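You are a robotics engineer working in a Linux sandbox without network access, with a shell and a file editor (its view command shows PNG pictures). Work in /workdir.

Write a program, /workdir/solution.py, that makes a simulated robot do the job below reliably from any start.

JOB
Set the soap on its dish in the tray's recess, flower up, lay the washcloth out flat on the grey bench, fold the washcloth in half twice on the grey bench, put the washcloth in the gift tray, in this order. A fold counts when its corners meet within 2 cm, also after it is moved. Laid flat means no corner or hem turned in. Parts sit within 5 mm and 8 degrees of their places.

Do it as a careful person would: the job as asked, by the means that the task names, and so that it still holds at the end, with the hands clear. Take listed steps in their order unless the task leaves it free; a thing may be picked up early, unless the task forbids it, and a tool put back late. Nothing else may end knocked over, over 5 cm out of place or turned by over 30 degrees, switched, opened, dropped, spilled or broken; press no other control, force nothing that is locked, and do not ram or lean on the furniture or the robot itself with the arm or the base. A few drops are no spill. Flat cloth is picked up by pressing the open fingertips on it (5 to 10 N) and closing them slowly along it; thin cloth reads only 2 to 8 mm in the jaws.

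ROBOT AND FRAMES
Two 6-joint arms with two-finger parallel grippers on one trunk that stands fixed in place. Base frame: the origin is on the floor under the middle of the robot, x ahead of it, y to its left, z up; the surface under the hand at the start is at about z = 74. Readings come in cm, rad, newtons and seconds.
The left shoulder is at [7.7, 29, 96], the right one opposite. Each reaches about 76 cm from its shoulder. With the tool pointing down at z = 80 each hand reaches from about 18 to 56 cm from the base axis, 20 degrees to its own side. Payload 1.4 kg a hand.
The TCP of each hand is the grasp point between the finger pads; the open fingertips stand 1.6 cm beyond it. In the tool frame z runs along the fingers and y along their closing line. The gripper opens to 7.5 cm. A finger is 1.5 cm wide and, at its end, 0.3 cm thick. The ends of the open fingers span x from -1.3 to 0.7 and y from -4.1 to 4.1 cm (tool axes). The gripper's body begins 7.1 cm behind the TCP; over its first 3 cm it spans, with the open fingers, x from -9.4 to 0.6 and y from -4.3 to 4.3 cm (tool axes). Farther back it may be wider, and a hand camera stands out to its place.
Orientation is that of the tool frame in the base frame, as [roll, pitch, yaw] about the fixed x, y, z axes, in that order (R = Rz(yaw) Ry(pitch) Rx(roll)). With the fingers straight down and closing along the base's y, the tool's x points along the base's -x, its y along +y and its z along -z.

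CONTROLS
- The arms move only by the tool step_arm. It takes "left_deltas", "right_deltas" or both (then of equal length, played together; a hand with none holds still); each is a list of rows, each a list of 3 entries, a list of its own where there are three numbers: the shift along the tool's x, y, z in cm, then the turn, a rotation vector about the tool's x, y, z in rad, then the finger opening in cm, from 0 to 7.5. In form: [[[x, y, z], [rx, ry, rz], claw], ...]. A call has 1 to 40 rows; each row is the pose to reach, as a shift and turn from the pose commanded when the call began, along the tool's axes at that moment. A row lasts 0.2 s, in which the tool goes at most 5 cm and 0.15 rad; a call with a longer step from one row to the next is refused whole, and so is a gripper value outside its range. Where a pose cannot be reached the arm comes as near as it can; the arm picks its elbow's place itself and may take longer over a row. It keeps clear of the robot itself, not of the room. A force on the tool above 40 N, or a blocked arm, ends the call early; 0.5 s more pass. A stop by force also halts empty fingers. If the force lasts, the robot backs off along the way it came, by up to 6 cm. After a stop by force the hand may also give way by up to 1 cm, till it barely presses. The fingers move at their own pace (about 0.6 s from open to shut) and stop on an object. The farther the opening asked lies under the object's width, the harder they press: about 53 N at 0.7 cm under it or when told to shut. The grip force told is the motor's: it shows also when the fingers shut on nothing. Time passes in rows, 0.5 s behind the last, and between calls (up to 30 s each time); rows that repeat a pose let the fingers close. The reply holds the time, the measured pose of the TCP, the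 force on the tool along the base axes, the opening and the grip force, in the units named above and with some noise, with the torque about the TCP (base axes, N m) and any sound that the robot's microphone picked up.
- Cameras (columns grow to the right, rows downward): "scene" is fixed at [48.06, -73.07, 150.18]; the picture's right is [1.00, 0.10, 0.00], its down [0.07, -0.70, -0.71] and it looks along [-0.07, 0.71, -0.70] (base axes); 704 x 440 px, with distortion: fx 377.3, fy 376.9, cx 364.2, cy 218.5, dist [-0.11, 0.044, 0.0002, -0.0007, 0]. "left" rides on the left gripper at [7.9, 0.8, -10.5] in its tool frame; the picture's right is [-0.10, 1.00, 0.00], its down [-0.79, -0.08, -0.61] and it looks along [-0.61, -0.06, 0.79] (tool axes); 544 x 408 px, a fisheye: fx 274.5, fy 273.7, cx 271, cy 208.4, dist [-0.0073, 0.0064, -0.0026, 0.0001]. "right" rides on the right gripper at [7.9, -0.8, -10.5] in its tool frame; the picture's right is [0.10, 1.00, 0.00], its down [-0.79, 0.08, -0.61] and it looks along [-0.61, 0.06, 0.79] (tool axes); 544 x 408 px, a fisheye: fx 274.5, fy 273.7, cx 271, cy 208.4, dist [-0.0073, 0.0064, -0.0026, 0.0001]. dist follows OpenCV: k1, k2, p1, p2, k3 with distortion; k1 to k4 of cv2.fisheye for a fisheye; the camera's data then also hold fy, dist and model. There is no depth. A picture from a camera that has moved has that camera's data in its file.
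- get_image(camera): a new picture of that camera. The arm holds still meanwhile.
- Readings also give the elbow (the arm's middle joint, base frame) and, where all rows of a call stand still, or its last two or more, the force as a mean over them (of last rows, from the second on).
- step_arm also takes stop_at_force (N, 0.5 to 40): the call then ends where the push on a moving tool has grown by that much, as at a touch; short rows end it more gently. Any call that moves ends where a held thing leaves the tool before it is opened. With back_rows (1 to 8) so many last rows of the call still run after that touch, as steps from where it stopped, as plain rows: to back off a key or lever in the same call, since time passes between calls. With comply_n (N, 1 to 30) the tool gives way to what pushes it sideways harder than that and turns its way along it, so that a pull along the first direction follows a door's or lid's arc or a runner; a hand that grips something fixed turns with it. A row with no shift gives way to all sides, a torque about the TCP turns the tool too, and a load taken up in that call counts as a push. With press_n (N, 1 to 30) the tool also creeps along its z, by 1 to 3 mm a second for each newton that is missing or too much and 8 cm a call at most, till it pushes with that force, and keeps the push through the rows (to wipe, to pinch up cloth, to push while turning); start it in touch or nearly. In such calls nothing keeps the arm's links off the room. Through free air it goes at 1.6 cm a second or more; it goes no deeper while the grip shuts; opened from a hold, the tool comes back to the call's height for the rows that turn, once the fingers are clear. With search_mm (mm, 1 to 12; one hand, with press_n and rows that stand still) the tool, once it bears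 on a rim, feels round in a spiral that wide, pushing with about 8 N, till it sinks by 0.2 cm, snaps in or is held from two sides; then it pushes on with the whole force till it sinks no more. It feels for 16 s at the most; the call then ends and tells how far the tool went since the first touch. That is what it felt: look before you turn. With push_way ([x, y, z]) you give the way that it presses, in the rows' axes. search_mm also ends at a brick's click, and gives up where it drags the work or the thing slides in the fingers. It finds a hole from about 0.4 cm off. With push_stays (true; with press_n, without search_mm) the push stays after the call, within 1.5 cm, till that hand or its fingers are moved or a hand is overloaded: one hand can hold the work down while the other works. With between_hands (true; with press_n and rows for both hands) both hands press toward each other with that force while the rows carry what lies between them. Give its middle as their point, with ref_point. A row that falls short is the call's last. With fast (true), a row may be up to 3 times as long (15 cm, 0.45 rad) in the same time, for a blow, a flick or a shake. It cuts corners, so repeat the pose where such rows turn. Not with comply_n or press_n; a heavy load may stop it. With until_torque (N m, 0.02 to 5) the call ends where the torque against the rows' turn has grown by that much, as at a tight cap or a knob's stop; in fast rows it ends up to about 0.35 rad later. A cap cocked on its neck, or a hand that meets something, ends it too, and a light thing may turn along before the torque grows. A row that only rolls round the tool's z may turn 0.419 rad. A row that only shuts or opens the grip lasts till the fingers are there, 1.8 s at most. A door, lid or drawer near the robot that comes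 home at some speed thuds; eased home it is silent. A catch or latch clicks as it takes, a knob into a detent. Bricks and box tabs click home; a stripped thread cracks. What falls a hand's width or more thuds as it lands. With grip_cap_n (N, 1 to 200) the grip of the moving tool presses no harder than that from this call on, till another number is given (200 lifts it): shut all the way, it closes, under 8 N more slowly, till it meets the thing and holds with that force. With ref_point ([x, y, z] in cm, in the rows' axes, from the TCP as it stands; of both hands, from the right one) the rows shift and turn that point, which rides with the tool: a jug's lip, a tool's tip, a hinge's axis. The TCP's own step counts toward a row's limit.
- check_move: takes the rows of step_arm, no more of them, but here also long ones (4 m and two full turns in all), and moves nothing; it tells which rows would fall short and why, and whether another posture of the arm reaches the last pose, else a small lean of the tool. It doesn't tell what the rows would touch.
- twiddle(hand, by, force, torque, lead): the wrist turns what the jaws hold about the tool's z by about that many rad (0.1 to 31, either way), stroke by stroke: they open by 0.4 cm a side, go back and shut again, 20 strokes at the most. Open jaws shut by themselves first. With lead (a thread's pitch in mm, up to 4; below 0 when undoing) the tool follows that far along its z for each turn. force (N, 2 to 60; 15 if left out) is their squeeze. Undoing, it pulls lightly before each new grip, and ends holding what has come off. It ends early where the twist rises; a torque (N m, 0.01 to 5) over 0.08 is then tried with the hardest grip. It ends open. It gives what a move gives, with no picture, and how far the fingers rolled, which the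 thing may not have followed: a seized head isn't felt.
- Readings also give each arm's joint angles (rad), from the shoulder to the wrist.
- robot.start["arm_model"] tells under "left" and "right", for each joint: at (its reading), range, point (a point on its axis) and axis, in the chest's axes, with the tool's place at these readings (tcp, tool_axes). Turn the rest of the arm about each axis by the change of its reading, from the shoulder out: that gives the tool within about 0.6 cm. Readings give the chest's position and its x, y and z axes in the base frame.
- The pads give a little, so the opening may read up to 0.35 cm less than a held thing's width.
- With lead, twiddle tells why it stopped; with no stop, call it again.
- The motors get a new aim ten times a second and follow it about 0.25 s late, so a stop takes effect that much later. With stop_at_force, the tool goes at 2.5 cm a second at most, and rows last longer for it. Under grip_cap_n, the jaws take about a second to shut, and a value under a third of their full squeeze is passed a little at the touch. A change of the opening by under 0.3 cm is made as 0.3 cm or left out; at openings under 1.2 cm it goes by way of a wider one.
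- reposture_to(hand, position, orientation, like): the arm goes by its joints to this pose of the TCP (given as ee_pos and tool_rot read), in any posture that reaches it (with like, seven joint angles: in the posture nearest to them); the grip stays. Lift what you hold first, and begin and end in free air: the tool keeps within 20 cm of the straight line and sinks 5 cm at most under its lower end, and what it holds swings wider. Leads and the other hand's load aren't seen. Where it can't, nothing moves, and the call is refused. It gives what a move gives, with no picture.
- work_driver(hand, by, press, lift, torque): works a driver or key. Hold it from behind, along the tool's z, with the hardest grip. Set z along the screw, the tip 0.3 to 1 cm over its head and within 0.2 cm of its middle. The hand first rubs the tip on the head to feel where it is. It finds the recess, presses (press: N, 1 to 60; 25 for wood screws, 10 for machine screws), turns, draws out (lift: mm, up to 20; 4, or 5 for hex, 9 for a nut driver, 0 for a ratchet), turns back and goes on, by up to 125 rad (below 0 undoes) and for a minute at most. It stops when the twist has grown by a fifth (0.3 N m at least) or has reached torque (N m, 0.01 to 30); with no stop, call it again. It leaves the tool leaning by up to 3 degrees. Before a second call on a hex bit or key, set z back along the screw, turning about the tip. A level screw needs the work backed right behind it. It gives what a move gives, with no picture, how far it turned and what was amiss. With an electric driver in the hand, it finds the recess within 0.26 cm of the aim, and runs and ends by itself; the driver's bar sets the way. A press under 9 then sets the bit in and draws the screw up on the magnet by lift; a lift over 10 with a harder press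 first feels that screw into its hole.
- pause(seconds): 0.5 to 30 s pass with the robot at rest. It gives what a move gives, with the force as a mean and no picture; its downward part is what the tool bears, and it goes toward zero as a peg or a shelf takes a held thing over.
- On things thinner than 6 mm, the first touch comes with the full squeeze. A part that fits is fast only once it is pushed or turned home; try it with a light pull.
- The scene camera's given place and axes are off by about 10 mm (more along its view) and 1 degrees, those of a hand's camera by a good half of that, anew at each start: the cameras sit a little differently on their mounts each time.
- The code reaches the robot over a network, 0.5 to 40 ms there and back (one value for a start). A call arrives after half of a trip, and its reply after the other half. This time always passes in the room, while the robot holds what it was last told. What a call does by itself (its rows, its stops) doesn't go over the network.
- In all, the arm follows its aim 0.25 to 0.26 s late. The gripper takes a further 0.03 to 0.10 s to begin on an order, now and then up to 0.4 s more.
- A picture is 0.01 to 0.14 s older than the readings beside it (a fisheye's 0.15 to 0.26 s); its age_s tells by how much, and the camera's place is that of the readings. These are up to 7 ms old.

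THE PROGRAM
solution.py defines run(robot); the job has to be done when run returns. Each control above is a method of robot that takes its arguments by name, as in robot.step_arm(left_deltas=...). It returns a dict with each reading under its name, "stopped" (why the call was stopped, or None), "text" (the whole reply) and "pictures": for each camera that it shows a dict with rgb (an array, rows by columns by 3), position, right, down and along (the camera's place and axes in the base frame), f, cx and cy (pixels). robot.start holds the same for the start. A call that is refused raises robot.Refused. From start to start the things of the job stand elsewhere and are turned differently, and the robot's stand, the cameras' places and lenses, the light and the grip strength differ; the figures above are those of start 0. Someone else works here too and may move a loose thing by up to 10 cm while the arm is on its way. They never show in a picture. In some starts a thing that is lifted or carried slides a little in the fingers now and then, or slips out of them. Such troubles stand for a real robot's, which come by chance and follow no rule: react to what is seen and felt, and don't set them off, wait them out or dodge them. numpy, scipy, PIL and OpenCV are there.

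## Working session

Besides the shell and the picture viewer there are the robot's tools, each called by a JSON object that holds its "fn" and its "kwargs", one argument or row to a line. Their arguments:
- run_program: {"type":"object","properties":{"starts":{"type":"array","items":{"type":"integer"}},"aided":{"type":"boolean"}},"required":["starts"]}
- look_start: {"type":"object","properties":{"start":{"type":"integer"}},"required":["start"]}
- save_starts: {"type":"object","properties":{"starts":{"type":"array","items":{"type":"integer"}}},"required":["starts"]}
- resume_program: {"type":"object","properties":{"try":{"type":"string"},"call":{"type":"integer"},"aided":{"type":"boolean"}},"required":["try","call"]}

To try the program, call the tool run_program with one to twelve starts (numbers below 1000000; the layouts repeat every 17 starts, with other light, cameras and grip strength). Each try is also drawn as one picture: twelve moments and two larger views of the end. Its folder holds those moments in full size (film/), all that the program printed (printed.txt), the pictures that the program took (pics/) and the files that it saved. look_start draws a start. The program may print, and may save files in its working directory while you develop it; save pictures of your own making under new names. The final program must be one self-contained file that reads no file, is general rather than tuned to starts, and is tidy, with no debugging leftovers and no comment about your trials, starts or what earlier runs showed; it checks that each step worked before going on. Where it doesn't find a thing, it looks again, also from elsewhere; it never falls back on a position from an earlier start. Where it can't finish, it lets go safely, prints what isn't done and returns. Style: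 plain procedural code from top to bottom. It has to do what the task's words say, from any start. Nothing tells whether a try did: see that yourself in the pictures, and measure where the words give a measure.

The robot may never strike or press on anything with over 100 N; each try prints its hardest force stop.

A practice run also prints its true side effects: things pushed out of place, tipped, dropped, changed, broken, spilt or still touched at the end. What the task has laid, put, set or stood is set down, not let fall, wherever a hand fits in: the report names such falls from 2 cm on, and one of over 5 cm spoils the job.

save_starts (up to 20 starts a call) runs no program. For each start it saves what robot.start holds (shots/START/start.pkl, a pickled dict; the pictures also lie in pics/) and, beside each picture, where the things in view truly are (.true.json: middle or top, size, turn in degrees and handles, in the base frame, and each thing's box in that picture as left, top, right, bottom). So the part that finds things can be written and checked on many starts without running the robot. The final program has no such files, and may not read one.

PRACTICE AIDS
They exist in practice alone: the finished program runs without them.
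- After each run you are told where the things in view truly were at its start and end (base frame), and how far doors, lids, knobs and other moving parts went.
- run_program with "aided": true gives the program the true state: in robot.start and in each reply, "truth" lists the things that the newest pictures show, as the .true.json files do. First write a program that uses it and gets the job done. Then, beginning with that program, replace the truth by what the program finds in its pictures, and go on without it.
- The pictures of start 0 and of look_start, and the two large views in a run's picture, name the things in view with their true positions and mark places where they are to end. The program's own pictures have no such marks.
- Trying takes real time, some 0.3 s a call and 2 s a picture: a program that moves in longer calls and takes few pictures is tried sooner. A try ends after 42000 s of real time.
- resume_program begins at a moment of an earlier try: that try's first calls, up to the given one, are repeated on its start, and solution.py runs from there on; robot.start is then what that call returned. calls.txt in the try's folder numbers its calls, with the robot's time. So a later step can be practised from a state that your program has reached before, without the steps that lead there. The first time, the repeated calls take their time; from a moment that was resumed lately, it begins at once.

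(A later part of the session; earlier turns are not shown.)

```bash
cd /workdir; cat src/45_find.py src/50_things.py
```

```text
# ---------------------------------------------------------------- seeing the bench, the dish and the soap

MAP_CELL = 0.2
MAP = make_grid((10, -60), (80, 55), MAP_CELL)


def mapped(view, layer, z):
    """A picture's layer on the map of the bench; NaN where the robot hides it or the picture ends."""
    return top_view(view, np.where(view["dark"] > 0, np.nan, view[layer]), MAP, z)


def on_map(layer, points):
    return map_coordinates(np.asarray(layer, np.float32), np.moveaxis((np.asarray(points)[..., :2] - MAP[0, 0]) / MAP_CELL, -1, 0),
                           order=1, mode="nearest")


def distance_to(mask):
    return cv2.distanceTransform((~mask).astype(np.uint8), cv2.DIST_L2, 5) * MAP_CELL


def beyond_box(points, place, size):
    """How far points lie outside a box's ground plan."""
    return (np.abs((np.asarray(points)[..., :2] - place[:2]) @ yawed(place[3])[:2, :2]) - size[:2] / 2).max(-1)


def on_tray(along, height):
    return np.r_[placed(world["tray"], [along, 0, height]), world["tray"][3]]


def find_front_edge(view):
    bare = np.nan_to_num(top_view(view, view["bench"], MAP, BENCH_Z)).mean(1)
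    rise = gaussian_filter1d(bare, 3, order=1)
    return MAP[np.argmax(rise * (MAP[:, 0, 0] < world["tray"][0] - 12)), 0, 0]


def check_boxes():
    """Takes a picture with the fixed camera and follows the tray and the board if they have been moved."""
    view = look("scene")
    for name, size in (("tray", TRAY_SIZE), ("board", BOARD_SIZE)):
        if world[name] is None:
            continue
        place, share = refine_box([view], world[name], size, (4, 3))
        if share < 0.3:
            found, score = find_box([view], size, avoid=world["tray"] if name == "board" else None)
            if score > 0.5:
                place, share = refine_box([view], found, size)
        if share > 0.3 and length(place[:2] - world[name][:2]) + abs(wrap(place[3] - world[name][3], 180)) / 4 > 0.6:
            world[name] = np.r_[place[:3], wrap(place[3], 180)]
    return view


def level_under(thing, place):
    """The height of what a thing at this place would stand on."""
    if beyond_box(place, world["tray"], TRAY_SIZE) < 0:
        if length(place[:2] - on_tray(RECESS_AT, 0)[:2]) < 2.0:
            return BENCH_Z + RECESS_FLOOR + DISH_SLATS * (thing == "soap")
        in_compartment = (place[:2] - world["tray"][:2]) @ towards(world["tray"][3]) > DIVIDER_AT
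        return BENCH_Z + (COMPARTMENT_FLOOR if in_compartment else TRAY_SIZE[2])
    on_board = world["board"] is not None and beyond_box(place, world["board"], BOARD_SIZE) < 0
    return BENCH_Z + BOARD_SIZE[2] * on_board


def beyond_thing(thing, points, heights):
    """How far points, in a thing's own axes, lie outside its sections at these heights."""
    if thing == "soap":
        return length(points) - SOAP_RADIUS
    outside = (np.abs(points) - DISH_SIZE[:2] / 2).max(-1)
    between_bars = DISH_SIZE[1] / 2 - DISH_BAR - np.abs(points[..., 1])
    return np.where(heights[:, None] > DISH_SLATS - 0.1, np.maximum(outside, between_bars), outside)


def fit_thing(view, thing, place, free_height=False):
    """Fits the dish's or the soap's silhouette to a picture. Gives its place and how well the two overlap."""
    top = SOAP_HEIGHT if thing == "soap" else DISH_SIZE[2]
    rim = BENCH_Z + TRAY_SIZE[2] - place[2]
    sunk = rim if 0 < rim < 0.7 and beyond_box(place, world["tray"], TRAY_SIZE) < 0 else 0.0
    heights = np.r_[np.linspace(sunk, 1.75, 5), 2.1, top]
    place = np.array(place, float)
    for blur in (0.8, 0.3, 0.0):
        middle = place[:3] + UP * top / 2
        scale = length(middle - view["eye"]) / view["f"]
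        steps = np.linspace(-1, 1, 61) * (7.5 if thing == "dish" else 5.0) / scale
        pixels = project(view, middle) + np.dstack(np.meshgrid(steps, steps)).reshape(-1, 2)
        known = in_picture(view, pixels, 1) & (sample(view["dark"], pixels) == 0)
        if thing == "dish":
            known &= sample(view["soap"], pixels) < 0.3
        if known.sum() < 300 or (middle - view["eye"]) @ view["frame"][:, 2] < 3:
            return place, 0.0
        seen = sample(view[thing], pixels)
        if thing == "soap":
            seen = cv2.morphologyEx(seen.reshape(61, 61), cv2.MORPH_CLOSE, np.ones((5, 5))).ravel()
        seen, lines = seen[known], sight_lines(view, pixels[known])
        slants = lines[:, :2] / np.minimum(lines[:, 2:], -0.05)

        def drawn(trial):
            points = view["eye"][:2] + slants * (trial[2] + heights - view["eye"][2])[:, None, None]
            outside = beyond_thing(thing, (points - trial[:2]) @ yawed(trial[3])[:2, :2], heights).min(0)
            return 0.5 - 0.5 * np.tanh(outside / (blur + 1.2 * scale))

        free = np.array([1, 1, free_height and blur < 0.5, 10 * (thing == "dish")])
        fit = least_squares(lambda change: np.r_[drawn(place + change * free) - seen, 0.1 * change], np.zeros(4),
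                            diff_step=1e-3, ftol=1e-4, max_nfev=25)
        place += fit.x * free
    return place, np.minimum(drawn(place), seen).sum() / max(np.maximum(drawn(place), seen).sum(), 100.0)


def spot_thing(view, thing):
    """The place of the dish or the soap in a picture, or None."""
    mask = (mapped(view, thing, BENCH_Z + 2.0) > 0.5) & (MAP[..., 0] > world["front"] - 1)
    mask = cv2.morphologyEx(mask.astype(np.uint8), cv2.MORPH_CLOSE, np.ones((5, 5), np.uint8))
    count, labels, stats, _ = cv2.connectedComponentsWithStats(mask)
    areas = stats[:, cv2.CC_STAT_AREA] * MAP_CELL ** 2
    fits = []
    for label in [i for i in np.argsort(-areas) if i > 0 and 8 < areas[i] < 160][:4]:
        pixel = project(view, np.r_[MAP[labels == label].mean(0), BENCH_Z + 2.0])
        place = on_level(view, pixel, BENCH_Z + 4.5)
        if beyond_box(place, world["tray"], TRAY_SIZE) > 0:
            place = on_level(view, pixel, BENCH_Z + 1.2)
        for yaw in (0, 60, 120) if thing == "dish" else (0,):
            found, _ = fit_thing(view, thing, np.r_[place[:2], level_under(thing, place), yaw])
            fits.append(fit_thing(view, thing, np.r_[found[:2], level_under(thing, found), found[3]]))
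    fits = [fit for fit in fits if fit[1] > 0.7 and fit[0][0] > world["front"]]
    return max(fits, key=lambda fit: fit[1])[0] if fits else None


def lookouts(hand):
    """Poses from which a hand's camera overlooks its side of the bench."""
    return [np.r_[x, y * SIDE[hand], 104, yaw * SIDE[hand], pitch, 0, OPEN]
            for x, y, yaw, pitch in ((30, 22, 0, 0), (44, 14, -10, 15), (52, 26, 0, 25))]


def find_thing(thing):
    """Looks for the dish or the soap with the fixed camera and then with the hands'. Gives its place or None."""
    park(*HANDS)
    place = spot_thing(check_boxes(), thing)
    for hand in HANDS:
        for pose in lookouts(hand):
            if place is None:
                move(hand, pose)
                place = spot_thing(look(hand), thing)
        park(hand)
    return place


def shows_flower(view, soap):
    """Whether the soap's upper face has a pattern of light and dark."""
    patch = make_grid((-1.7, -1.7), (1.7, 1.7), 0.1)
    face = top_view(view, view["gray"], soap[:2] + patch, soap[2] + SOAP_HEIGHT)[length(patch) < 1.7]
    return np.nanpercentile(face, 10) < 0.8 * np.nanpercentile(face, 90)

# ---------------------------------------------------------------- moving the dish and the soap

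WIDTH = {"dish": DISH_SIZE[0], "soap": 2 * SOAP_RADIUS}
GRIP_HEIGHT = 1.1
PITCHES = (0, 6, -6, 12, -12, 18, -18, 24, 30, 36)


def room_around(thing, place):
    """For each point of the bench, the distance to the nearest thing but this one, and to the cloth."""
    view = look("scene")
    cloth = mapped(view, "cloth", BENCH_Z + 1.0) > 0.5
    taken = cloth | (mapped(view, "dish", BENCH_Z + 1.2) > 0.5) | (mapped(view, "soap", BENCH_Z + 1.2) > 0.5)
    taken &= length(MAP - place[:2]) > (5.6 if thing == "dish" else 3.6)
    taken = cv2.morphologyEx(taken.astype(np.uint8), cv2.MORPH_OPEN, np.ones((3, 3), np.uint8)) > 0
    taken |= beyond_box(MAP, world["tray"], TRAY_SIZE) < 0
    world.update(room=distance_to(taken), heap=cv2.morphologyEx(cloth.astype(np.uint8), cv2.MORPH_OPEN, np.ones((9, 9), np.uint8)))


def grips(hand, thing, place, pitch):
    """The poses of this pitch in which a hand can hold a thing that stands at a place, the roomiest first."""
    out = outward(hand, place)
    turns = wrap(place[3] + np.array([90, -90]) - out) if thing == "dish" else np.array([0, 25, -25, 50, -50, 75, -75])
    poses = [np.r_[place[:2], place[2] + GRIP_HEIGHT + abs(pitch) / 150, out + turn, pitch, 0, OPEN] for turn in turns]
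    poses = [pose for pose in poses if all(reachable(hand, raised(pose, up), margin=0.04) for up in (0, 4))]

    def cramped(pose):
        fingers = pose[:2] + np.outer([-4.2, 4.2], across(towards(pose[3])))
        return -min(on_map(world["room"], fingers).min(), 1.5) + abs(pose[3] - out) / 200

    return sorted(poses, key=cramped)


def common_pitch(hand, thing, start, goal):
    """The least pitch with which a hand holds a thing upright at both places, or None."""
    return next((pitch for pitch in PITCHES if grips(hand, thing, start, pitch) and grips(hand, thing, goal, pitch)), None)


def free_places(thing):
    """Places on the bare bench with room for a thing, the nearest to the right arm first."""
    room = np.minimum(world["room"], MAP[..., 0] - world["front"])
    if world["board"] is not None:
        room = np.minimum(room, beyond_box(MAP, world["board"], BOARD_SIZE) + 1.0)
    points, room = MAP[::6, ::6].reshape(-1, 2), room[::6, ::6].ravel()
    cost = length(points - arms["right"]["base"][:2]).clip(45) + length(points - arms["left"]["base"][:2]).clip(45)
    cost += 4 * np.maximum((7.0 if thing == "dish" else 5.5) - room, 0) + 0.05 * points[:, 1]
    return [np.r_[points[i], BENCH_Z, 0] for i in np.argsort(cost)[:150] if room[i] > (4.5 if thing == "dish" else 3.5)]


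def plan_move(thing, place, goal):
    """The next move toward a goal, as hand, pitch and where to set the thing down; None if it is out of reach."""
    direct = common_pitch("right", thing, place, goal)
    if direct is not None and direct <= 24:
        return "right", direct, goal
    best = (np.inf, None)
    for spot in free_places(thing)[:12] if any(grips("left", thing, place, pitch) for pitch in PITCHES) else []:
        for yaw in range(-90, 90, 15) if thing == "dish" else (0,):
            stop = np.r_[spot[:3], yaw]
            second = common_pitch("right", thing, stop, goal)
            first = None if second is None else common_pitch("left", thing, place, stop)
            if first is not None and abs(first) + 2 * abs(second) < best[0]:
                best = abs(first) + 2 * abs(second), ("left", first, stop)
        if best[0] <= 24:
            break
    if direct is not None and 2 * direct <= best[0] + 12:
        return "right", direct, goal
    return best[1]


def draw_nearer(thing, place):
    """Pulls a thing that no grip reaches toward the robot, with the fingertips pressed on top of it."""
    hand = min(HANDS, key=lambda hand: length(place[:2] - arms[hand]["base"][:2]))
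    out = outward(hand, place)
    ways = [-towards(out + turn) for turn in (0, 15, -15, 30, -30, 45, -45)]
    room = world["room"] if world["board"] is None else np.minimum(
        world["room"], np.abs(beyond_box(MAP, world["board"], BOARD_SIZE)))
    way = max(ways, key=lambda way: min(on_map(room, [place[:2] + 9 * way])[0], 6.0))
    top = place[2] + (DISH_SLATS if thing == "dish" else SOAP_HEIGHT)
    pose = pitched(hand, np.r_[place[:2], top + 1.2, out, 0, 0, 2.0], most=50)
    if pose is None:
        raise GiveUp(f"the {thing} is out of reach")
    travel(hand, raised(pose, 3))
    settle(hand, pose, within=0.3)
    start = aim_of(hand)
    press(hand, 6, [start] * 8 + line(start, start + np.r_[9 * way, np.zeros(5)], step=0.6))
    lift_off(hand, 5.0, step=2.0)


def holds(hand, thing):
    return abs(opening_of(hand) - WIDTH[thing] + 0.15) < 0.5


def sight_near(hand, thing, place):
    """The place of a thing that is expected close under the hand, or None."""
    view = look(hand)
    found, overlap = fit_thing(view, thing, place)
    if overlap < 0.85 or length(found[:2] - place[:2]) > 2.5:
        found = spot_thing(view, thing)
    if found is None:
        return None
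    lying, overlap = fit_thing(view, thing, found, free_height=True)
    return lying if lying[2] > found[2] + 0.9 and overlap > 0.8 else found


def pick_up(hand, thing, place, pitch):
    """Grips a thing and lifts it a little. Tells whether the hand holds it."""
    for _ in range(3):
        poses = grips(hand, thing, place, pitch)
        if not poses:
            return False
        near = length(aim_of(hand)[:2] - place[:2]) < 4 and abs(aim_of(hand)[3] - poses[0][3]) < 20
        if (move if near else travel)(hand, raised(poses[0], 4.0)):
            return False
        expected, place = place, sight_near(hand, thing, place)
        if place is None:
            return False
        if length(place[:2] - expected[:2]) < 1.5:
            break
    poses = grips(hand, thing, place, pitch)
    if not poses:
        return False
    pose = min(poses, key=lambda pose: abs(pose[3] - aim_of(hand)[3]))
    settle(hand, raised(pose, 2.2), within=0.2)
    blocked = move(hand, aim_of(hand) + np.r_[pose[:3] - true_tool(hand)[0], 0, 0, 0, 0], step=0.8)
    if not blocked and true_tool(hand)[0][2] < pose[2] + 0.7:
        settle(hand, pose, tries=1, from_here=True)
        set_opening(hand, 0.0, grip_cap_n=35)
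        state["readings"].update(state["robot"].pause(seconds=0.5))
        state["held"] = in_hand(hand, place)
        if holds(hand, thing) and not move(hand, raised(aim_of(hand), 1.5), step=1.0) and holds(hand, thing):
            return True
    release(hand)
    return False


def in_hand(hand, place):
    """A held thing's place from the fingertips, along the hand's heading. The jaws centre and square it."""
    pose = true_pose(hand)
    return np.r_[(place[:2] - pose[:2]) @ towards(pose[3]), 0, place[2] - pose[2], 90]


def check_in_hand(hand, thing):
    """Measures again where the held thing sits in the fingers."""
    view, pose = look(hand), true_pose(hand)
    expected = np.r_[placed(pose[:4], state["held"][:3]), pose[3] + 90]
    found, overlap = fit_thing(view, thing, expected)
    if overlap > 0.75:
        state["held"] = in_hand(hand, found)
    return view


def release(hand):
    play({hand: [opened(aim_of(hand), opening) for opening in (6.2, 6.8, OPEN, OPEN)]})
    lift_off(hand, 4.5, step=1.5)


def carrying_height(start, goal):
    """How high a thing's foot is carried: over the tray's rim, and over the cloth where that lies in the way."""
    way = np.linspace(start[:2], goal[:2], 40)
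    over_cloth = on_map(distance_to(world["heap"] > 0), way).min() < 1.5
    over_tray = beyond_box(way, world["tray"], TRAY_SIZE).min() < 5
    over_others = on_map(world["room"], way).min() < 4
    return max(BENCH_Z + (7.5 if over_cloth else 4.4 if over_tray else 4.0 if over_others else 2.0), goal[2] + 1.5)


def set_down(hand, thing, goal, pitch, snug):
    """Carries the held thing to its goal and lets go of it there. Tells whether it was still held."""
    poses = grips(hand, thing, goal, pitch)
    pose = opened(min(poses, key=lambda pose: abs(pose[3] - aim_of(hand)[3])), 0.0)

    def holding_it_at(height):
        return np.r_[goal[:3] + UP * height - yawed(pose[3]) @ state["held"][:3], pose[3:]]

    height = carrying_height(aim_of(hand), goal) - goal[2]
    start = aim_of(hand)
    start[2] = max(start[2], holding_it_at(height)[2])
    if move(hand, start, holding_it_at(height), holding_it_at(1.5), step=2.5) or not holds(hand, thing):
        return False
    check_in_hand(hand, thing)
    settle(hand, holding_it_at(1.0), within=0.08 if snug else 0.3)
    if not holds(hand, thing):
        return False
    if snug and thing == "dish":
        press(hand, 8, [aim_of(hand)] * 6, search_mm=6)
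    else:
        press(hand, 3, [aim_of(hand)] * 7)
    release(hand)
    return True


def goal_of(thing):
    return on_tray(RECESS_AT, RECESS_FLOOR) if thing == "dish" else world["dish"] + np.r_[0, 0, DISH_SLATS, 0]


def seated(thing, place):
    """Looks at a thing in the tray from close by and tells whether it sits in its place."""
    goal = goal_of(thing)
    if length(place[:2] - goal[:2]) > 2.0:
        return False
    views = []
    for yaw, pitch in ((0, 0), (60, 10)):
        travel("right", np.r_[goal[:2] + 3 * towards(goal[3] + yaw), goal[2] + 9, goal[3] + yaw, pitch, 0, OPEN])
        views.append(look("right"))
    place = np.mean([fit_thing(view, thing, goal)[0] for view in views], 0)
    if thing == "dish":
        world["dish"] = place
        tray = refine_box(views, world["tray"], TRAY_SIZE, (10, 6, 3))[0]
        goal = np.r_[placed(tray, [RECESS_AT, 0, RECESS_FLOOR]), tray[3]]
    elif not shows_flower(views[0], place):
        raise GiveUp("the soap does not lie flower up")
    miss = (place[:2] - goal[:2]) @ yawed(goal[3])[:2, :2]
    print(f"the {thing} is {miss[0]:.2f}, {miss[1]:.2f} cm from its place")
    return np.abs(miss).max() < 0.33 and (thing == "soap" or abs(wrap(place[3] - goal[3], 180)) < 5)


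def put_in_tray(thing):
    """Brings the dish into the recess, or the soap onto the dish, by as many moves as that takes."""
    for _ in range(12):
        place = find_thing(thing)
        if place is None:
            uncover(thing)
            continue
        room_around(thing, place)
        if seated(thing, place):
            return
        plan = plan_move(thing, place, goal_of(thing))
        if plan is None:
            draw_nearer(thing, place)
            continue
        hand, pitch, stop = plan
        if pick_up(hand, thing, place, pitch) and not set_down(hand, thing, stop, pitch, snug=hand == "right"):
            put_down_here(hand, thing)
    raise GiveUp(f"the {thing} would not sit in its place")


def put_down_here(hand, thing):
    """Ends a move that went wrong: what the hand still holds is lowered till it stands."""
    if holds(hand, thing):
        press(hand, 3, [aim_of(hand)] * 30)
    release(hand)
```

```bash
cd /workdir; cat src/60_cloth.py src/70_spread.py
```

```text
# ---------------------------------------------------------------- seeing the cloth

CLOTH_Z = BENCH_Z + CLOTH_LAYER
OUTLINE_STEP = 0.25


def cloth_shape(views, z=CLOTH_Z):
    """The cloth's silhouette on a level: its middle, area and outline, and where that outline is truly seen."""
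    layers = np.array([mapped(view, "cloth", z) for view in views])
    known = np.isfinite(layers).sum(0)
    mask = (np.nansum(layers, 0) > 0.55 * known) & (known > 0) & (MAP[..., 0] > world["front"] - 4)
    mask = cv2.morphologyEx(mask.astype(np.uint8), cv2.MORPH_CLOSE, np.ones((3, 3), np.uint8))
    count, labels, stats, _ = cv2.connectedComponentsWithStats(mask)
    if count < 2 or stats[1:, cv2.CC_STAT_AREA].max() * MAP_CELL ** 2 < 25:
        return None
    mask = labels == 1 + stats[1:, cv2.CC_STAT_AREA].argmax()
    contour = max(cv2.findContours(mask.astype(np.uint8), cv2.RETR_EXTERNAL, cv2.CHAIN_APPROX_NONE)[0], key=len)[:, 0]
    points = gaussian_filter1d(MAP[contour[:, 1], contour[:, 0]], 1.5, axis=0, mode="wrap")
    way = np.r_[0, np.cumsum(length(np.diff(points, axis=0)))]
    points = np.array([np.interp(np.arange(0, way[-1], OUTLINE_STEP), way, column) for column in points.T]).T
    area = cv2.contourArea(points.astype(np.float32), oriented=True)
    points = points if area > 0 else points[::-1]
    tangents = unit(np.roll(points, -2, 0) - np.roll(points, 2, 0))
    points = points + MAP_CELL / 2 * tangents @ [[0, -1], [1, 0]]
    return {"points": points, "tangents": tangents, "seen": on_map(distance_to(known == 0), points) > 0.6,
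            "middle": MAP[mask].mean(0), "area": abs(area), "mask": mask}


def seen_shape(views, z=CLOTH_Z):
    shape = cloth_shape(views, z)
    if shape is None:
        raise Mishap("the washcloth is not where it was expected")
    return shape


def bends(shape, reach=4.0):
    """At each point of the outline: the angle it makes, the way inward, and how crooked its two edges are."""
    points, steps = shape["points"], int(reach / OUTLINE_STEP)
    edges, crooked, seen = [], 0.0, shape["seen"].copy()
    for sense in (-1, 1):
        near, far = np.roll(points, 3 * sense, 0), np.roll(points, steps * sense, 0)
        edges.append(unit(far - near))
        for i in range(steps):
            off = np.roll(points, i * sense, 0) - near
            crooked = np.maximum(crooked, np.abs(off[:, 0] * edges[-1][:, 1] - off[:, 1] * edges[-1][:, 0]))
            seen &= np.roll(shape["seen"], i * sense)
    angles = (heading(edges[1].T) - heading(edges[0].T)) % 360
    return angles, unit(edges[0] + edges[1]), np.where(seen, crooked, 9.0)


def farthest(shape, way):
    return shape["points"][np.argmax(shape["points"] @ way)]


def fit_corner(shape, corner, ways, span=7.0):
    """Fits the two edges that leave a corner about along these ways. Gives corner and ways, or None."""
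    for reach in (2.5, 1.0, 0.5):
        lines = []
        for way in ways:
            along, off = (shape["points"] - corner) @ way, (shape["points"] - corner) @ across(way)
            near = (shape["seen"] & (along > 1.2) & (along < span) & (np.abs(off) < reach + 0.1 * along)
                    & (np.abs(shape["tangents"] @ way) > 0.8))
            if near.sum() < 8:
                return None
            slope, shift = np.polyfit(along[near], off[near], 1)
            lines.append((corner + shift * across(way), unit(way + np.clip(slope, -0.35, 0.35) * across(way))))
        (first, first_way), (second, second_way) = lines
        corner = first + first_way * np.linalg.lstsq(np.c_[first_way, -second_way], second - first, rcond=None)[0][0]
    return corner, first_way, second_way


def fit_sheet(shape):
    """The four corners of a silhouette that is about a rectangle: near left, near right, far right, far left."""
    middle, _, turn = cv2.minAreaRect(shape["points"].astype(np.float32))
    ahead = towards(wrap(turn, 90))
    corners = []
    for forth, aside in ((-1, 1), (-1, -1), (1, -1), (1, 1)):
        ways = -forth * ahead, -aside * across(ahead)
        tip = farthest(shape, -ways[0] - ways[1])
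        fit = fit_corner(shape, tip, ways)
        corners.append(tip if fit is None or length(fit[0] - tip) > 3 else fit[0])
    return np.array(corners)


def sheet_axes(corners):
    """The way ahead and the way to the left along a sheet's edges."""
    ahead = corners[2] + corners[3] - corners[0] - corners[1]
    left = corners[0] + corners[3] - corners[1] - corners[2]
    ahead = unit(ahead - across(left))
    return ahead, across(ahead)


def sheet_faults(shape, corners):
    """A sheet's sides (left, near, right, far), and how far its silhouette strays from their outline."""
    outline = corners.astype(np.float32)
    strays = [abs(cv2.pointPolygonTest(outline, tuple(point), True)) for point in shape["points"][shape["seen"]]]
    blunt = max(length(shape["points"] - corner).min() for corner in corners)
    return length(corners - np.roll(corners, 1, 0)), max(strays), blunt


def look_down(place, z=CLOTH_Z):
    """Looks at the bench about a place with both hands' cameras, and gives the cloth's silhouette."""
    x, y = np.clip(place[0] - 7, 26, 52), np.clip(place[1], -22, 18)
    low = {hand: raised(aim_of(hand), 86 - aim_of(hand)[2]) for hand in HANDS if aim_of(hand)[2] < 85}
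    if low:
        move_both(low)
    move_both({hand: pose_at([x, y + 14 * SIDE[hand]], 102, 0, opening=OPEN) for hand in HANDS})
    return cloth_shape([look(hand) for hand in HANDS], z)


def measure_sheet(place, z=CLOTH_Z):
    """The corners, sides and faults of the cloth, which lies about at a place."""
    shape = look_down(place, z)
    if shape is None:
        raise Mishap("the washcloth is not where it was laid")
    corners = fit_sheet(shape)
    return (corners, *sheet_faults(shape, corners))


def find_cloth():
    """The cloth's silhouette, wherever it lies."""
    park(*HANDS)
    shape = cloth_shape([check_boxes()], BENCH_Z + 1.5)
    for place in ([] if shape is None else [shape["middle"]]) + [(45, 0), (45, -25), (58, 10)]:
        shape = look_down(place)
        if shape is not None and length(shape["middle"] - place) > 8:
            shape = look_down(shape["middle"])
        if shape is not None:
            return shape
    raise GiveUp("the washcloth was not found")


def find_lane():
    """The y of the middle and of the left side of the bare strip between the tray and the board."""
    near = (world["front"] + 2 < MAP[..., 0]) & (MAP[..., 0] < max(world["front"] + 34, 57))
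    right = MAP[near & (beyond_box(MAP, world["tray"], TRAY_SIZE) < 0), 1].max(initial=-40)
    board = np.zeros_like(near) if world["board"] is None else beyond_box(MAP, world["board"], BOARD_SIZE) < 0
    left = MAP[near & board & (MAP[..., 1] > right), 1].min(initial=right + 42)
    return max((left + right) / 2, right + CLOTH_SIDE / 2 + 1.5), left

# ---------------------------------------------------------------- taking hold of the cloth

AHEAD, LEFT = np.array([1.0, 0.0]), np.array([0.0, 1.0])
CLOTH_GRIP = 45
HEM_DEPTH, HEM_ASIDE, HEM_PITCH = 3.3, 1.3, 24


def holds_cloth(hand):
    return opening_of(hand) > 0.12


def pinch(hand, place, yaw, opening):
    """Presses the open fingertips on the cloth and closes them along it. Tells whether they hold it."""
    level = level_under("cloth", np.asarray(place)) + CLOTH_LAYER
    pose = pitched(hand, pose_at(place, level + 1.0, yaw, opening=opening))
    if pose is None or travel(hand, raised(pose, 3), height=level + 8):
        return False
    settle(hand, pose, within=0.25, tries=2)
    openings = [opening] * 8 + list(np.arange(opening - 0.5, 1.4, -0.5)) + [0] * 3
    press(hand, 8, [opened(aim_of(hand), opening) for opening in openings], grip_cap_n=CLOTH_GRIP)
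    lift_off(hand, 2.0)
    return holds_cloth(hand)


def scoop(hand, edge, inward, yaw, pitch, layers, depth):
    """One fingertip pins the cloth, the other pushes its edge up against it. Tells whether they hold it."""
    thickness = CLOTH_LAYER * layers - 0.08
    pinned = edge + depth * inward
    sense = np.sign(inward @ across(towards(yaw)))

    def closed_to(opening):
        roll = np.degrees(np.arcsin(min(thickness / np.clip(opening, 1.5, depth), 0.35)))
        return pose_at(pinned - inward * opening / 2, BENCH_Z + 1.0 + thickness / 2, yaw, pitch, sense * roll, opening)

    openings = np.arange(depth + 1.3, 1.2, -0.4)
    for opening in openings[[0, -1]]:
        pose = pitched(hand, closed_to(opening))
        if pose is None:
            return False
        pitch = pose[4]
    first = closed_to(openings[0])
    settle(hand, first, within=0.2, tries=2)
    slack = aim_of(hand) - first
    rows = [first] * 8 + [closed_to(opening) for opening in openings[1:]] + [opened(closed_to(0.4 * layers), 0)] * 3
    press(hand, 8, [row + slack for row in rows], grip_cap_n=CLOTH_GRIP)
    lift_off(hand, 2.0)
    return opening_of(hand) > 0.12 + 0.2 * (layers - 1)


def take_edge(hand, corner, inward, sideways, aside, yaw, pitch=0.0, layers=1, depth=HEM_DEPTH):
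    """Takes the cloth by an edge, so far aside from its corner, after a close look at that corner."""
    for _ in range(3):
        above = pose_at(corner + 1.5 * inward + aside * sideways, BENCH_Z + 7, yaw, pitch, opening=OPEN)
        travel(hand, above, height=BENCH_Z + 7)
        shape = seen_shape([look(hand)], BENCH_Z + 0.7 * CLOTH_LAYER * layers)
        fit = fit_corner(shape, corner, (inward, sideways), span=max(7.0, aside + 3))
        corner, edge_way = (corner, sideways) if fit is None else (fit[0], fit[2])
        if scoop(hand, corner + aside * edge_way, inward, yaw, pitch, layers, depth):
            return
        let_go({hand: -inward})
    raise Mishap(f"the {hand} hand did not get hold of the washcloth's edge")


def carry(paths, step=3.0):
    """Takes the hands that hold the cloth through these poses."""
    legs = zip(*[zip([aim_of(hand)] + goals, goals) for hand, goals in paths.items()])
    rows = {hand: [] for hand in paths}
    for leg in legs:
        count = max(len(line(start, goal, step)) for start, goal in leg)
        for hand, (start, goal) in zip(paths, leg):
            rows[hand] += list(np.linspace(start, goal, count + 1)[1:])
    if play(rows) or not all(holds_cloth(hand) for hand in paths):
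        raise Mishap("the washcloth slipped from the fingers")


def let_go(ways, opening=7.0):
    """Opens the hands, each giving way to the side on which the held hem is to fall, and rises."""
    play({hand: [opened(shifted(aim_of(hand), way * gap / 2), gap) for gap in np.linspace(0, opening, 5)[1:]]
          + [opened(shifted(aim_of(hand), way * opening / 2), opening)] * 2 for hand, way in ways.items()})
    move_both({hand: raised(aim_of(hand), 7) for hand in ways}, step=2.0)


def abreast(stations, middle, width, turns):
    """Poses for both hands, side by side at each x and z, with their own yaw and pitch."""
    return {hand: [pose_at([x, middle + SIDE[hand] * width / 2], z, *turns[hand]) for x, z in stations] for hand in HANDS}


# ---------------------------------------------------------------- laying the cloth out flat

def take_a_corner(hint=None):
    """The right hand takes the likeliest corner and lifts the cloth by it. Gives the yaw to hold it at."""
    for attempt in range(5):
        shape = find_cloth()
        angles, inward, crooked = bends(shape)
        points = shape["points"]
        merit = length(points - shape["middle"]) / 5 - np.abs(angles - 88) / 20 - np.minimum(crooked, 1.0) / 0.25
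        merit -= np.maximum(length(points - arms["right"]["base"][:2]) - 57, 0) + np.maximum(world["front"] - points[:, 0], 0)
        if hint is not None and attempt < 3:
            merit += 5 * (length(points - hint) < 3)
        best = np.argmax(merit)
        way = inward[best] if 45 < angles[best] < 150 else unit(shape["middle"] - points[best])
        place = points[best] + (2.3 + 0.5 * attempt) * way
        off = wrap(heading(way) - outward("right", place))
        turn = off if abs(off) < 100 else wrap(off, 180)
        park("left")
        if pinch("right", place, outward("right", place) + turn, 3.5 + 0.5 * attempt):
            if beyond_box(place, world["tray"], TRAY_SIZE) < 0:
                carry({"right": [raised(aim_of("right"), 34)]})
            return 45.0 if turn == off else -55.0
        let_go({"right": 0 * way})
    raise Mishap("no corner of the washcloth could be taken")


def trail_out(middle):
    """Hangs the cloth by a corner and trails it onto the bench, so that the opposite corner lies open."""
    x, tip = max(world["front"] + 15, 42), None
    for _ in range(4):
        yaw = take_a_corner(tip)
        stations = ((0, 95), (12, 116), (11, 111), (-14, 88), (-19, 86))
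        carry({"right": [pose_at([x, middle + y], z, yaw + 20 * (y < 0)) for y, z in stations]})
        move("left", pose_at([x, middle + 15], 99, -10, opening=OPEN))
        shape = seen_shape([look("left")])
        tip = farthest(shape, LEFT)
        print(f"the cloth trails {tip[1] - middle + 19:.1f} cm")
        if tip[1] > middle + 13.5:
            return yaw, shape
        carry({"right": [pose_at([x - 5, middle - 14], BENCH_Z + 3, yaw)]})
        let_go({"right": 0 * LEFT})
    raise Mishap("the washcloth would not hang from a corner")


def take_beside_tip(shape):
    """The left hand takes the trailing cloth on its far edge, a hand's width from the tip."""
    for attempt in range(3):
        at = np.argmax(shape["points"] @ LEFT) - int((7.0 - attempt) / OUTLINE_STEP)
        inward = across(unit(shape["points"][(at + 6) % len(shape["points"])] - shape["points"][at - 6]))
        place = shape["points"][at] + 1.5 * inward
        yaw = min(wrap(heading(inward) - 20, 180) + 20, outward("left", place) + 100)
        if pinch("left", place, yaw, 4.0 + attempt):
            return
        let_go({"left": 0 * inward})
        move("left", pose_at(place - 4 * AHEAD, 97, -10, opening=OPEN))
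        shape = seen_shape([look("left")])
    raise Mishap("the left hand did not get hold of the washcloth")


def take_neighbouring_corner(middle, yaw):
    """Lays the cloth down doubled askew, which frees a corner next to the held one, and takes that."""
    end = np.clip(world["front"] + 29, 52, 59)
    turns = {"left": (0, 0), "right": (yaw + 5, 0)}
    carry(abreast([(42, 100)], middle, 28.5, turns))
    carry(abreast([(end - 24, 101), (end - 5, 82), (end, 76.5)], middle, 30.5, turns))
    let_go({"left": 0 * LEFT}, 3.0)
    move("left", pose_at([end - 17, middle + 4], 96, -20, opening=OPEN))
    shape, held = seen_shape([look("left")]), true_tool("right")[0][:2]
    angles, _, crooked = bends(shape)
    span = length(shape["points"] - held)
    merit = -shape["points"][:, 0] / 3 - np.abs(angles - 90) / 20 - np.minimum(crooked, 1.0) / 0.25 - np.abs(span - 26.5) / 2
    best = np.argmax(merit)
    print(f"the next corner makes {angles[best]:.0f} degrees, {span[best]:.1f} cm from the held one")
    if not (55 < angles[best] < 130 and 20 < span[best] < 31):
        raise Mishap("no second corner of the washcloth came free")
    corner = shape["points"][best]
    to_held = unit(held - corner)
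    take_edge("left", corner, across(to_held), to_held, HEM_ASIDE, heading(to_held))


def lay_toward_robot(middle, width, turns):
    """Lifts the cloth by two neighbouring corners, brushes its hem back and lays it down. Gives its middle."""
    end = max(world["front"] + 3.5, 26) + HEM_DEPTH + 0.5
    start = max(np.mean([aim_of(hand)[0] for hand in HANDS]), end + 10)
    carry(abreast([(start, 100), (end + 30, 104), (end + 32, 104)] + [(end + 32, 104)] * 6, middle, width - 0.5, turns))
    carry(abreast([(end + 31, 100), (end + 24, 97.5), (end + 3, 77.5), (end, 75.4)], middle, width, turns), step=2.2)
    let_go({hand: -AHEAD * (turns[hand][1] > 0) for hand in HANDS}, 6.0)
    return np.array([end + CLOTH_SIDE / 2 - HEM_DEPTH, middle])


def take_near_corners(corners):
    ahead, left = sheet_axes(corners)
    for hand, corner in zip(HANDS, corners):
        take_edge(hand, corner, ahead, -SIDE[hand] * left, HEM_ASIDE, heading(ahead) - 90 * SIDE[hand], HEM_PITCH)


def lay_flat():
    """Lays the cloth out flat between tray and board, from however it lies. Gives its corners."""
    check_boxes()
    middle = find_lane()[0]
    yaw, shape = trail_out(middle)
    take_beside_tip(shape)
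    take_neighbouring_corner(middle, yaw)
    by_hems = {hand: (-90 * SIDE[hand], HEM_PITCH) for hand in HANDS}
    place = lay_toward_robot(middle, 25.0, dict(by_hems, right=(yaw, 0)))
    for attempt in range(4):
        corners, sides, strays, blunt = measure_sheet(place)
        print(f"laid out with sides {sides.round(1)}, straying {strays:.1f} cm, blunt by {blunt:.1f} cm")
        if attempt > 0 and sides.min() > CLOTH_SIDE - 1.5 and strays < 1.3 and blunt < 1.2:
            return corners
        if attempt == 3 or sides[1] < 21 or sides.min() < 16:
            break
        take_near_corners(corners)
        apart = length(true_tool("left")[0] - true_tool("right")[0])
        place = lay_toward_robot(middle, min(CLOTH_SIDE - 2 * HEM_ASIDE + 0.3, apart + 3.5), by_hems)
    raise Mishap("the washcloth did not come to lie flat")


def uncover(thing):
    """Lifts the cloth off a thing that may lie under it and puts it down clear of that."""
    hidden = find_cloth()["middle"]
    yaw = take_a_corner()
    carry({"right": [pose_at([max(world["front"] + 12, 40), find_lane()[0] - 4], z, yaw) for z in (98, 117)]})
    view = look("scene")
    found = spot_thing(view, thing)
    room = np.min([length(MAP - (hidden if found is None else found[:2])) - 6, MAP[..., 0] - world["front"],
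                   beyond_box(MAP, world["tray"], TRAY_SIZE)], 0)
    if world["board"] is not None:
        room = np.minimum(room, beyond_box(MAP, world["board"], BOARD_SIZE) + 2)
    reach = length(MAP - arms["right"]["base"][:2])
    pile = MAP.reshape(-1, 2)[np.argmax(room - np.maximum(reach - 60, 0) - 50 * (MAP[..., 1] < world["tray"][1]))]
    ends = [pile + 11 * towards(outward("right", pile) + turn) for turn in range(90, 271, 15)]
    end = max(ends, key=lambda end: on_map(room, [end])[0])
    carry({"right": [pose_at(pile, 117, yaw), pose_at(pile, 87, yaw), pose_at(end, BENCH_Z + 2, yaw)]})
    let_go({"right": 0 * end}, 4.0)
```

```bash
cd /workdir; cat src/80_fold.py dev/harness.py dev/d1.py dev/mk.py dev/sm.py dev/show.py dev/lg.py dev/off.py
```

```text
# ---------------------------------------------------------------- folding the cloth and laying it in

# A hem that is let go falls this much beyond its depth; the first fold is laid askew by half of what the
# inner layer gains on the outer in the second.
HEM_FALL, FIRST_SKEW = 1.0, 1.0
END_DEPTH, END_ASIDE, END_FALL = 4.0, 4.5, 1.4
STACK_DEPTH, STACK_ASIDE = 4.5, 6.0
HALF = CLOTH_SIDE / 2


def sight_corner(hand, ways, layers):
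    """The corner that the held flap is to come down on, and the ways of its edges."""
    shape = seen_shape([look(hand)], BENCH_Z + 0.7 * CLOTH_LAYER * layers)
    low = shape["points"][shape["seen"] & (length(shape["points"] - aim_of(hand)[:2]) < 20)]
    fit = fit_corner(shape, low[np.argmin(low @ (ways[0] + ways[1]))], ways) if len(low) else None
    if fit is None:
        raise Mishap("the corner to fold onto is not seen")
    return fit


def fold_in_half(corners):
    """Folds the near edge onto the far one, with both hands. Gives the corners of the doubled cloth."""
    ahead, left = sheet_axes(corners)
    take_near_corners(corners)
    far = corners[2:, 0].mean() - 5
    back = np.clip(far - max(world["front"] + 19, 49), 0, aim_of("left")[0] - 26)
    lifted = {hand: raised(shifted(aim_of(hand), -back * ahead), 83 - aim_of(hand)[2]) * [1, 1, 1, 1, 1, 0, 1] for hand in HANDS}
    carry({hand: [pose, shifted(pose, np.r_[(far - back - 11 - pose[0]) * ahead, -1])] for hand, pose in lifted.items()}, step=1.5)
    targets = [sight_corner(hand, (-ahead, -SIDE[hand] * left), 1)[0] for hand in HANDS]
    left = unit(targets[0] - targets[1])
    ahead = -across(left)
    middle = np.mean(targets, 0) - (HEM_DEPTH + HEM_FALL) * ahead - FIRST_SKEW * left
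    width = length(aim_of("left")[:2] - aim_of("right")[:2])
    carry({hand: [pose_at(middle + SIDE[hand] * width / 2 * left - short * ahead, z, heading(ahead) - 90 * SIDE[hand], HEM_PITCH)
                  for short, z in ((2.5, 80), (0.5, 77.5), (0, 75.6))] for hand in HANDS}, step=1.2)
    let_go({hand: ahead for hand in HANDS})
    corners, sides, strays, blunt = measure_sheet(middle - 3 * ahead, BENCH_Z + 0.5)
    print(f"folded once with sides {sides.round(1)}, straying {strays:.1f} cm, blunt by {blunt:.1f} cm")
    if np.abs(sides - [HALF, CLOTH_SIDE, HALF, CLOTH_SIDE]).max() > 2.5:
        raise Mishap("the first fold is not true")
    return corners


def fold_again(corners):
    """Folds the left end onto the right one, with the left hand. Gives the corners of the stack."""
    ahead, left = sheet_axes(corners)
    park("right")
    take_edge("left", corners[3], -left, -ahead, END_ASIDE, heading(ahead), layers=2, depth=END_DEPTH)
    end = corners[2, 1] + 6
    back = max(min(find_lane()[1] - HALF - 1.5, -2) - end, 0)
    pose = raised(shifted(aim_of("left"), back * left), 83 - aim_of("left")[2]) * [1, 1, 1, 1, 1, 0, 1]
    carry({"left": [pose, shifted(pose, np.r_[(end + back + 12 - pose[1]) * left, -0.5])]}, step=1.5)
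    corner, left, _ = sight_corner("left", (left, -ahead), 2)
    ahead = -across(left)
    goal = corner + (END_DEPTH + END_FALL) * left - END_ASIDE * ahead
    carry({"left": [pose_at(goal + short * left, z, heading(ahead), pose[4]) for short, z in ((2.5, 80.5), (0.5, 78), (0, 76.3))]},
          step=1.2)
    let_go({"left": -left}, OPEN)
    corners, sides, strays, blunt = measure_sheet(corner + HALF / 2 * (left - ahead), BENCH_Z + 1.0)
    print(f"folded twice with sides {sides.round(1)}, straying {strays:.1f} cm, blunt by {blunt:.1f} cm")
    if np.abs(sides - HALF).max() > 2.5:
        raise Mishap("the second fold is not true")
    return corners


def lay_in_tray(corners):
    """Takes all four layers by their open side and lays the stack into the compartment."""
    ahead, left = sheet_axes(corners)
    park(*HANDS)
    check_boxes()
    middle = on_tray(COMPARTMENT_AT, COMPARTMENT_FLOOR)
    tray_left = across(towards(middle[3]))
    over = middle[:2] + (HALF / 2 - STACK_ASIDE) * towards(middle[3])
    last = pitched("right", pose_at(over - (HALF / 2 - STACK_DEPTH - 0.5) * tray_left, middle[2] + 2.0, middle[3], roll=8))
    if last is None:
        raise GiveUp("the tray is out of reach")
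    take_edge("right", corners[2], left, -ahead, STACK_ASIDE, heading(ahead), last[4], layers=4, depth=STACK_DEPTH)
    pose = aim_of("right")
    path = [shifted(pose, np.r_[2 * left, 5]), pose_at(pose[:2] + 4 * left, 92, pose[3], pose[4])]
    path += [pose_at(over + 6.5 * tray_left, z, middle[3], last[4]) for z in (92, 86.5)]
    carry({"right": path + [last]}, step=1.8)
    let_go({"right": -0.6 * tray_left}, 6.0)
    move("right", pose_at(middle[:2] - 1.5 * towards(middle[3]), 94, middle[3], opening=OPEN))
    shape = seen_shape([look("right")], middle[2] + 1.0)
    corners = fit_sheet(shape)
    sides, strays, blunt = sheet_faults(shape, corners)
    print(f"laid in with sides {sides.round(1)}, straying {strays:.1f} cm, blunt by {blunt:.1f} cm")
    if np.abs(sides - HALF).max() > 2.5 or beyond_box(corners, middle, np.array([19.6, 19.6])).max() > 0.3:
        raise Mishap("the folded washcloth does not lie neatly in the tray")


# ---------------------------------------------------------------- the job

CLOTH_ATTEMPTS = 6


def free_hands():
    """Lowers what the hands still hold to the bench, lets go and draws them back."""
    holding = [hand for hand in HANDS if 0.12 < opening_of(hand) < 2.5]
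    if holding:
        middle = find_lane()[0]
        width = length(aim_of("left")[:2] - aim_of("right")[:2]) if len(holding) == 2 else 0.0
        for z in (max(aim_of(holding[0])[2], 88), BENCH_Z + 4):
            move_both({hand: np.r_[world["front"] + 16, middle + SIDE[hand] * min(width, 24) / 2, z, aim_of(hand)[3:5], 0, 0]
                       for hand in holding})
    play({hand: [opened(aim_of(hand), OPEN)] * 3 for hand in HANDS})
    park(*HANDS)


def pack_cloth(to_do):
    for _ in range(CLOTH_ATTEMPTS):
        try:
            lay_in_tray(fold_again(fold_in_half(lay_flat())))
            return
        except Mishap as mishap:
            print(f"starting over with the washcloth: {mishap}")
            free_hands()
    raise GiveUp("the washcloth would not come out right")


def run(robot):
    begin(robot)
    to_do = ["dish in the recess", "soap on the dish", "washcloth laid flat, folded twice and in the tray"]
    try:
        calibrate()
        for thing in ("dish", "soap"):
            put_in_tray(thing)
            to_do.pop(0)
        pack_cloth(to_do)
        to_do.pop(0)
    except (GiveUp, Mishap, robot.Refused) as trouble:
        print(f"stopped: {trouble}")
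    free_hands()
    print("not done: " + "; ".join(to_do) if to_do else "all done")

# ================================================================ DEV HARNESS
import builtins, os, pickle, traceback, time
np.set_printoptions(precision=1, suppress=True, linewidth=200)
DEV = {'tag': '', 'views': [], 'truth': {}, 'calls': 0, 'log': []}
def print(*a):
    with open('out.txt', 'a') as f: builtins.print('[%.0f #%d]' % (state.get('readings', {}).get('time_s', 0), DEV['calls']), *a, file=f)
def tag(t): DEV['tag'] = t
def _truth(r):
    t = r.get('truth')
    if isinstance(t, dict): t = t.get('things')
    for x in t or []: DEV['truth'][x['name']] = x
def truth(n): return DEV['truth'].get(n)
class Proxy:
    def __init__(s, r): s.r = r; s.start = r.start; s.Refused = r.Refused; _truth(r.start)
    def __getattr__(s, n):
        def f(**k):
            DEV['calls'] += 1
            r = getattr(s.r, n)(**k); _truth(r)
            if r.get('stopped'): print('STOPPED', DEV['tag'], r['stopped'], {a: b for a, b in k.items() if 'deltas' not in a})
            if n != 'get_image': DEV['log'].append((DEV['calls'], DEV['tag'], {a: b for a, b in r.items() if a not in ('pictures', 'truth', 'text')}))
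            return r
        return f
_make_view = make_view
def make_view(camera, picture):
    v = _make_view(camera, picture)
    who = '>'.join(DEV['stack'])
    DEV['views'].append(dict(camera=camera, picture=picture, readings={a: b for a, b in state['readings'].items() if a not in ('pictures', 'truth', 'text')},
        tag=DEV['tag'] or who, who=who, truth=dict(DEV['truth']), call=DEV['calls'], world=pickle.loads(pickle.dumps(world))))
    return v
def cal_state():
    return dict(arms={h: {k: arms[h][k] for k in ('errors', 'tip', 'mount') if k in arms[h]} for h in HANDS}, scene=state.get('scene_errors'), tint=state['bench_tint'], world=dict(world))
def load_cal(c):
    for h in HANDS:
        arms[h].update(c['arms'][h]); set_errors(h, arms[h]['errors']); take_bearings(h)
    state.update(scene_errors=c['scene'], bench_tint=c['tint']); world.update(c['world'])
def key_of(robot): return '%.2f_%.2f' % (robot.start['pictures']['scene']['f'], robot.start['pictures']['scene']['cx'])
def quick_cal():
    k = key_of(state['robot'])
    if k in CALS:
        load_cal(pickle.loads(CALS[k])); move_both({h: opened(rest_pose(h), OPEN) for h in HANDS})
    else:
        calibrate(); pickle.dump((k, cal_state()), open('cal.pkl', 'wb'))
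def corners(t=''):
    c = truth('washcloth'); C = np.array(c['own_corners'])
    print(t, 'corners', C.tolist(), 'open', c['lies_open'], 'top', c['top_z'], 'sides', length(C - np.roll(C, 1, 0)))
    return C
def _traced(name):
    f = globals()[name]
    def g(*a, **k):
        DEV['stack'].append(name); DEV['tag'] = '>'.join(DEV['stack'][-3:])
        try:
            r = f(*a, **k)
            if name in ('pick_up', 'set_down', 'pinch', 'scoop', 'plan_move', 'draw_nearer'):
                print('.', name, a[0], r if name != 'plan_move' else r and (r[:2], r[2].round(1).tolist()), *([opening_of(a[0])] if a[0] in HANDS else []))
            return r
        finally:
            DEV['stack'].pop(); DEV['tag'] = '>'.join(DEV['stack'][-3:])
    globals()[name] = g
DEV['stack'] = []
for _n in 'calibrate find_thing pick_up set_down seated draw_nearer plan_move uncover pinch scoop take_edge take_a_corner trail_out take_beside_tip take_neighbouring_corner lay_toward_robot lay_flat measure_sheet sight_corner fold_in_half fold_again lay_in_tray find_cloth check_in_hand'.split():
    if _n in globals(): _traced(_n)
_run = globals().get('run')
def run(robot):
    r = Proxy(robot)
    try:
        if 'exp' in globals():
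            begin(r); exp(r)
        else: _run(r)
    except Exception:
        print(traceback.format_exc()[-1500:])
    finally:
        pickle.dump(dict(views=DEV['views'], cal=cal_state(), start={a: b for a, b in robot.start.items() if a != 'pictures'}, log=DEV['log']), open('log.pkl', 'wb'))
def exp(robot):
    quick_cal(); world['tray'][3] = wrap(world['tray'][3], 180); world['front'] = find_front_edge(look('scene'))
    for thing, n in (('dish', 'soap dish'), ('soap', 'round soap')):
        put_in_tray(thing); t = truth('wooden gift tray'); d = truth(n); y = wrap(t['yaw'], 180)
        print('RESULT', thing, np.round((np.array(d['centre'][:2]) - t['centre'][:2]) @ yawed(y)[:2, :2] - [RECESS_AT, 0], 2).tolist(), d['foot_top_z'][0], d['tilt'], round(wrap(d['yaw'] - y, 180)))
    park(*HANDS); find_cloth()
import sys,glob,pickle,os
os.chdir('/workdir')
s=''.join(open(f).read() for f in sorted(glob.glob('src/*.py')))
if len(sys.argv)>1:
    s+=open('dev/harness.py').read()
    cals={};starts={}
    for f in sorted(glob.glob('runs/*/cal.pkl')):
        k,c=pickle.load(open(f,'rb')); cals[k]=pickle.dumps(c); starts[k]=int(f.split('start')[1].split('/')[0])
    if sys.argv[1]!='log':
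        s+='CALS=%r\nSTARTS=%r\n'%(cals,starts)+open(sys.argv[1]).read()
open('solution.py','w').write(s); compile(s,'solution.py','exec')
import sys,re,glob
pat=sys.argv[2]
for run in sum([sorted(glob.glob('/workdir/runs/'+g)) for g in sys.argv[1].split(',')],[]):
    o=[]
    try: L=open(run+'/out.txt').read().splitlines()
    except OSError: continue
    for l in L:
        if re.search(pat,l):
            l=re.sub(r'^\[\d+ #(\d+)\] ',r'#\1 ' if 'STOP' in l else '',l); l=re.sub(r'; the commanded.*','',l); l=re.sub(r'corners.*open','open',l); l=re.sub(r'(\d\.\d\d)\d+',r'\1',l); l=l.replace('pinch ','').replace('stopped in ','').replace('the readings are from after the stop','')
            o.append(re.sub(' +',' ',l.strip()))
    print('==',run.split('start')[-1],' | '.join(o))
"""show.py RUNGLOB TAGREGEX [cols] [mode raw|top] [width]"""
import sys,re; sys.path.insert(0,'/workdir/dev')
from off import *
a=sys.argv[1:]+[None]*5; ims=[]; W=int(a[4] or 320)
if os.path.exists('viz/a.png'): os.remove('viz/a.png')
for run in sum([sorted(glob.glob('runs/'+g)) for g in a[0].split(',')],[]):
    V=load(run); t=world['tray']; b=world['board']; c=[(t[0]+b[0])/2-2,(t[1]+b[1])/2+1]
    for k,e in enumerate(V):
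        if re.search(a[1],f"{k}:{e['camera']}:{e['tag']}:"):
            im=top(e,c,28,56/W)[0] if (a[3] or 'top')=='top' else cv2.resize(e['picture']['rgb'][:,:,::-1],(W,W*3//4),interpolation=cv2.INTER_AREA)
            cv2.putText(im,f"s{run.split('start')[1]} {k} {e['camera'][0]} {e['tag'][-22:]}",(3,14),0,.45,(0,255,255),1); ims.append(im)
print(len(ims)); sheet(ims,int(a[2] or 5),'viz/a.png')
import sys; sys.path.insert(0,'/workdir/dev')
from off import *
np.set_printoptions(precision=1)
run=sys.argv[1]; load(run); L=pickle.load(open('runs/'+run+'/log.pkl','rb'))['log']; a,b=map(int,sys.argv[2:4])
for n,t,r in L:
    if a<=n<=b:
        state['readings']=r; o=f"#{n} {r['time_s']:.1f}"
        for h in (sys.argv[4:] or HANDS): o+=f" {h[0]}{true_pose(h)[:6]} F{np.array(r[h+'_contact_force']).round(0)} g{r[h+'_finger_gap']} f{r[h+'_finger_force']:.0f}"
        print(o,(r['stopped'] or '')[:50])
"""offline: from off import *; V=load('runs/006_start0') -> views (made lazily)"""
import sys,pickle,glob,os,time
os.chdir('/workdir')
exec(''.join(open(f).read() for f in sorted(glob.glob('src/*.py'))))
np.set_printoptions(precision=2,suppress=True,linewidth=200)
from sheet import sheet
class _R: pass
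def load(run):
    L=pickle.load(open((run if run.startswith('runs') else 'runs/'+run)+'/log.pkl','rb')); r=_R(); r.start=L['start']; begin(r); c=L['cal']
    for h in HANDS: arms[h].update(c['arms'][h]); set_errors(h,arms[h]['errors'])
    state.update(bench_tint=c['tint']); world.update(c['world'])
    if c['scene'] is not None: state['scene_errors']=c['scene']
    return L['views']
def mv(e):
    state['readings']=e['readings']; v=make_view(e['camera'],e['picture']); v['e']=e; return v
def top(e,centre,half=30,cell=0.15,z=74.3,marks=True):
    v=e if 'eye' in e else mv(e); e=v['e']; g=make_grid(np.array(centre)-half,np.array(centre)+half,cell)[::-1,::-1]
    im=np.nan_to_num(top_view(v,e['picture']['rgb'][:,:,::-1].astype(np.float32),g,z)).astype(np.uint8).copy()
    px=lambda p:tuple(int(x) for x in((g[0,0]-np.array(p)[:2])/cell)[::-1])
    t=e['truth'].get('washcloth')
    if t and marks:
        for i,c in enumerate(t['own_corners']):
            q=on_level(v,project(v,np.array(c))[None],z)[0]; cv2.circle(im,px(q),3,(0,0,255),-1); cv2.putText(im,str(i),px(q),0,.6,(0,255,255),2)
    return im,px
```

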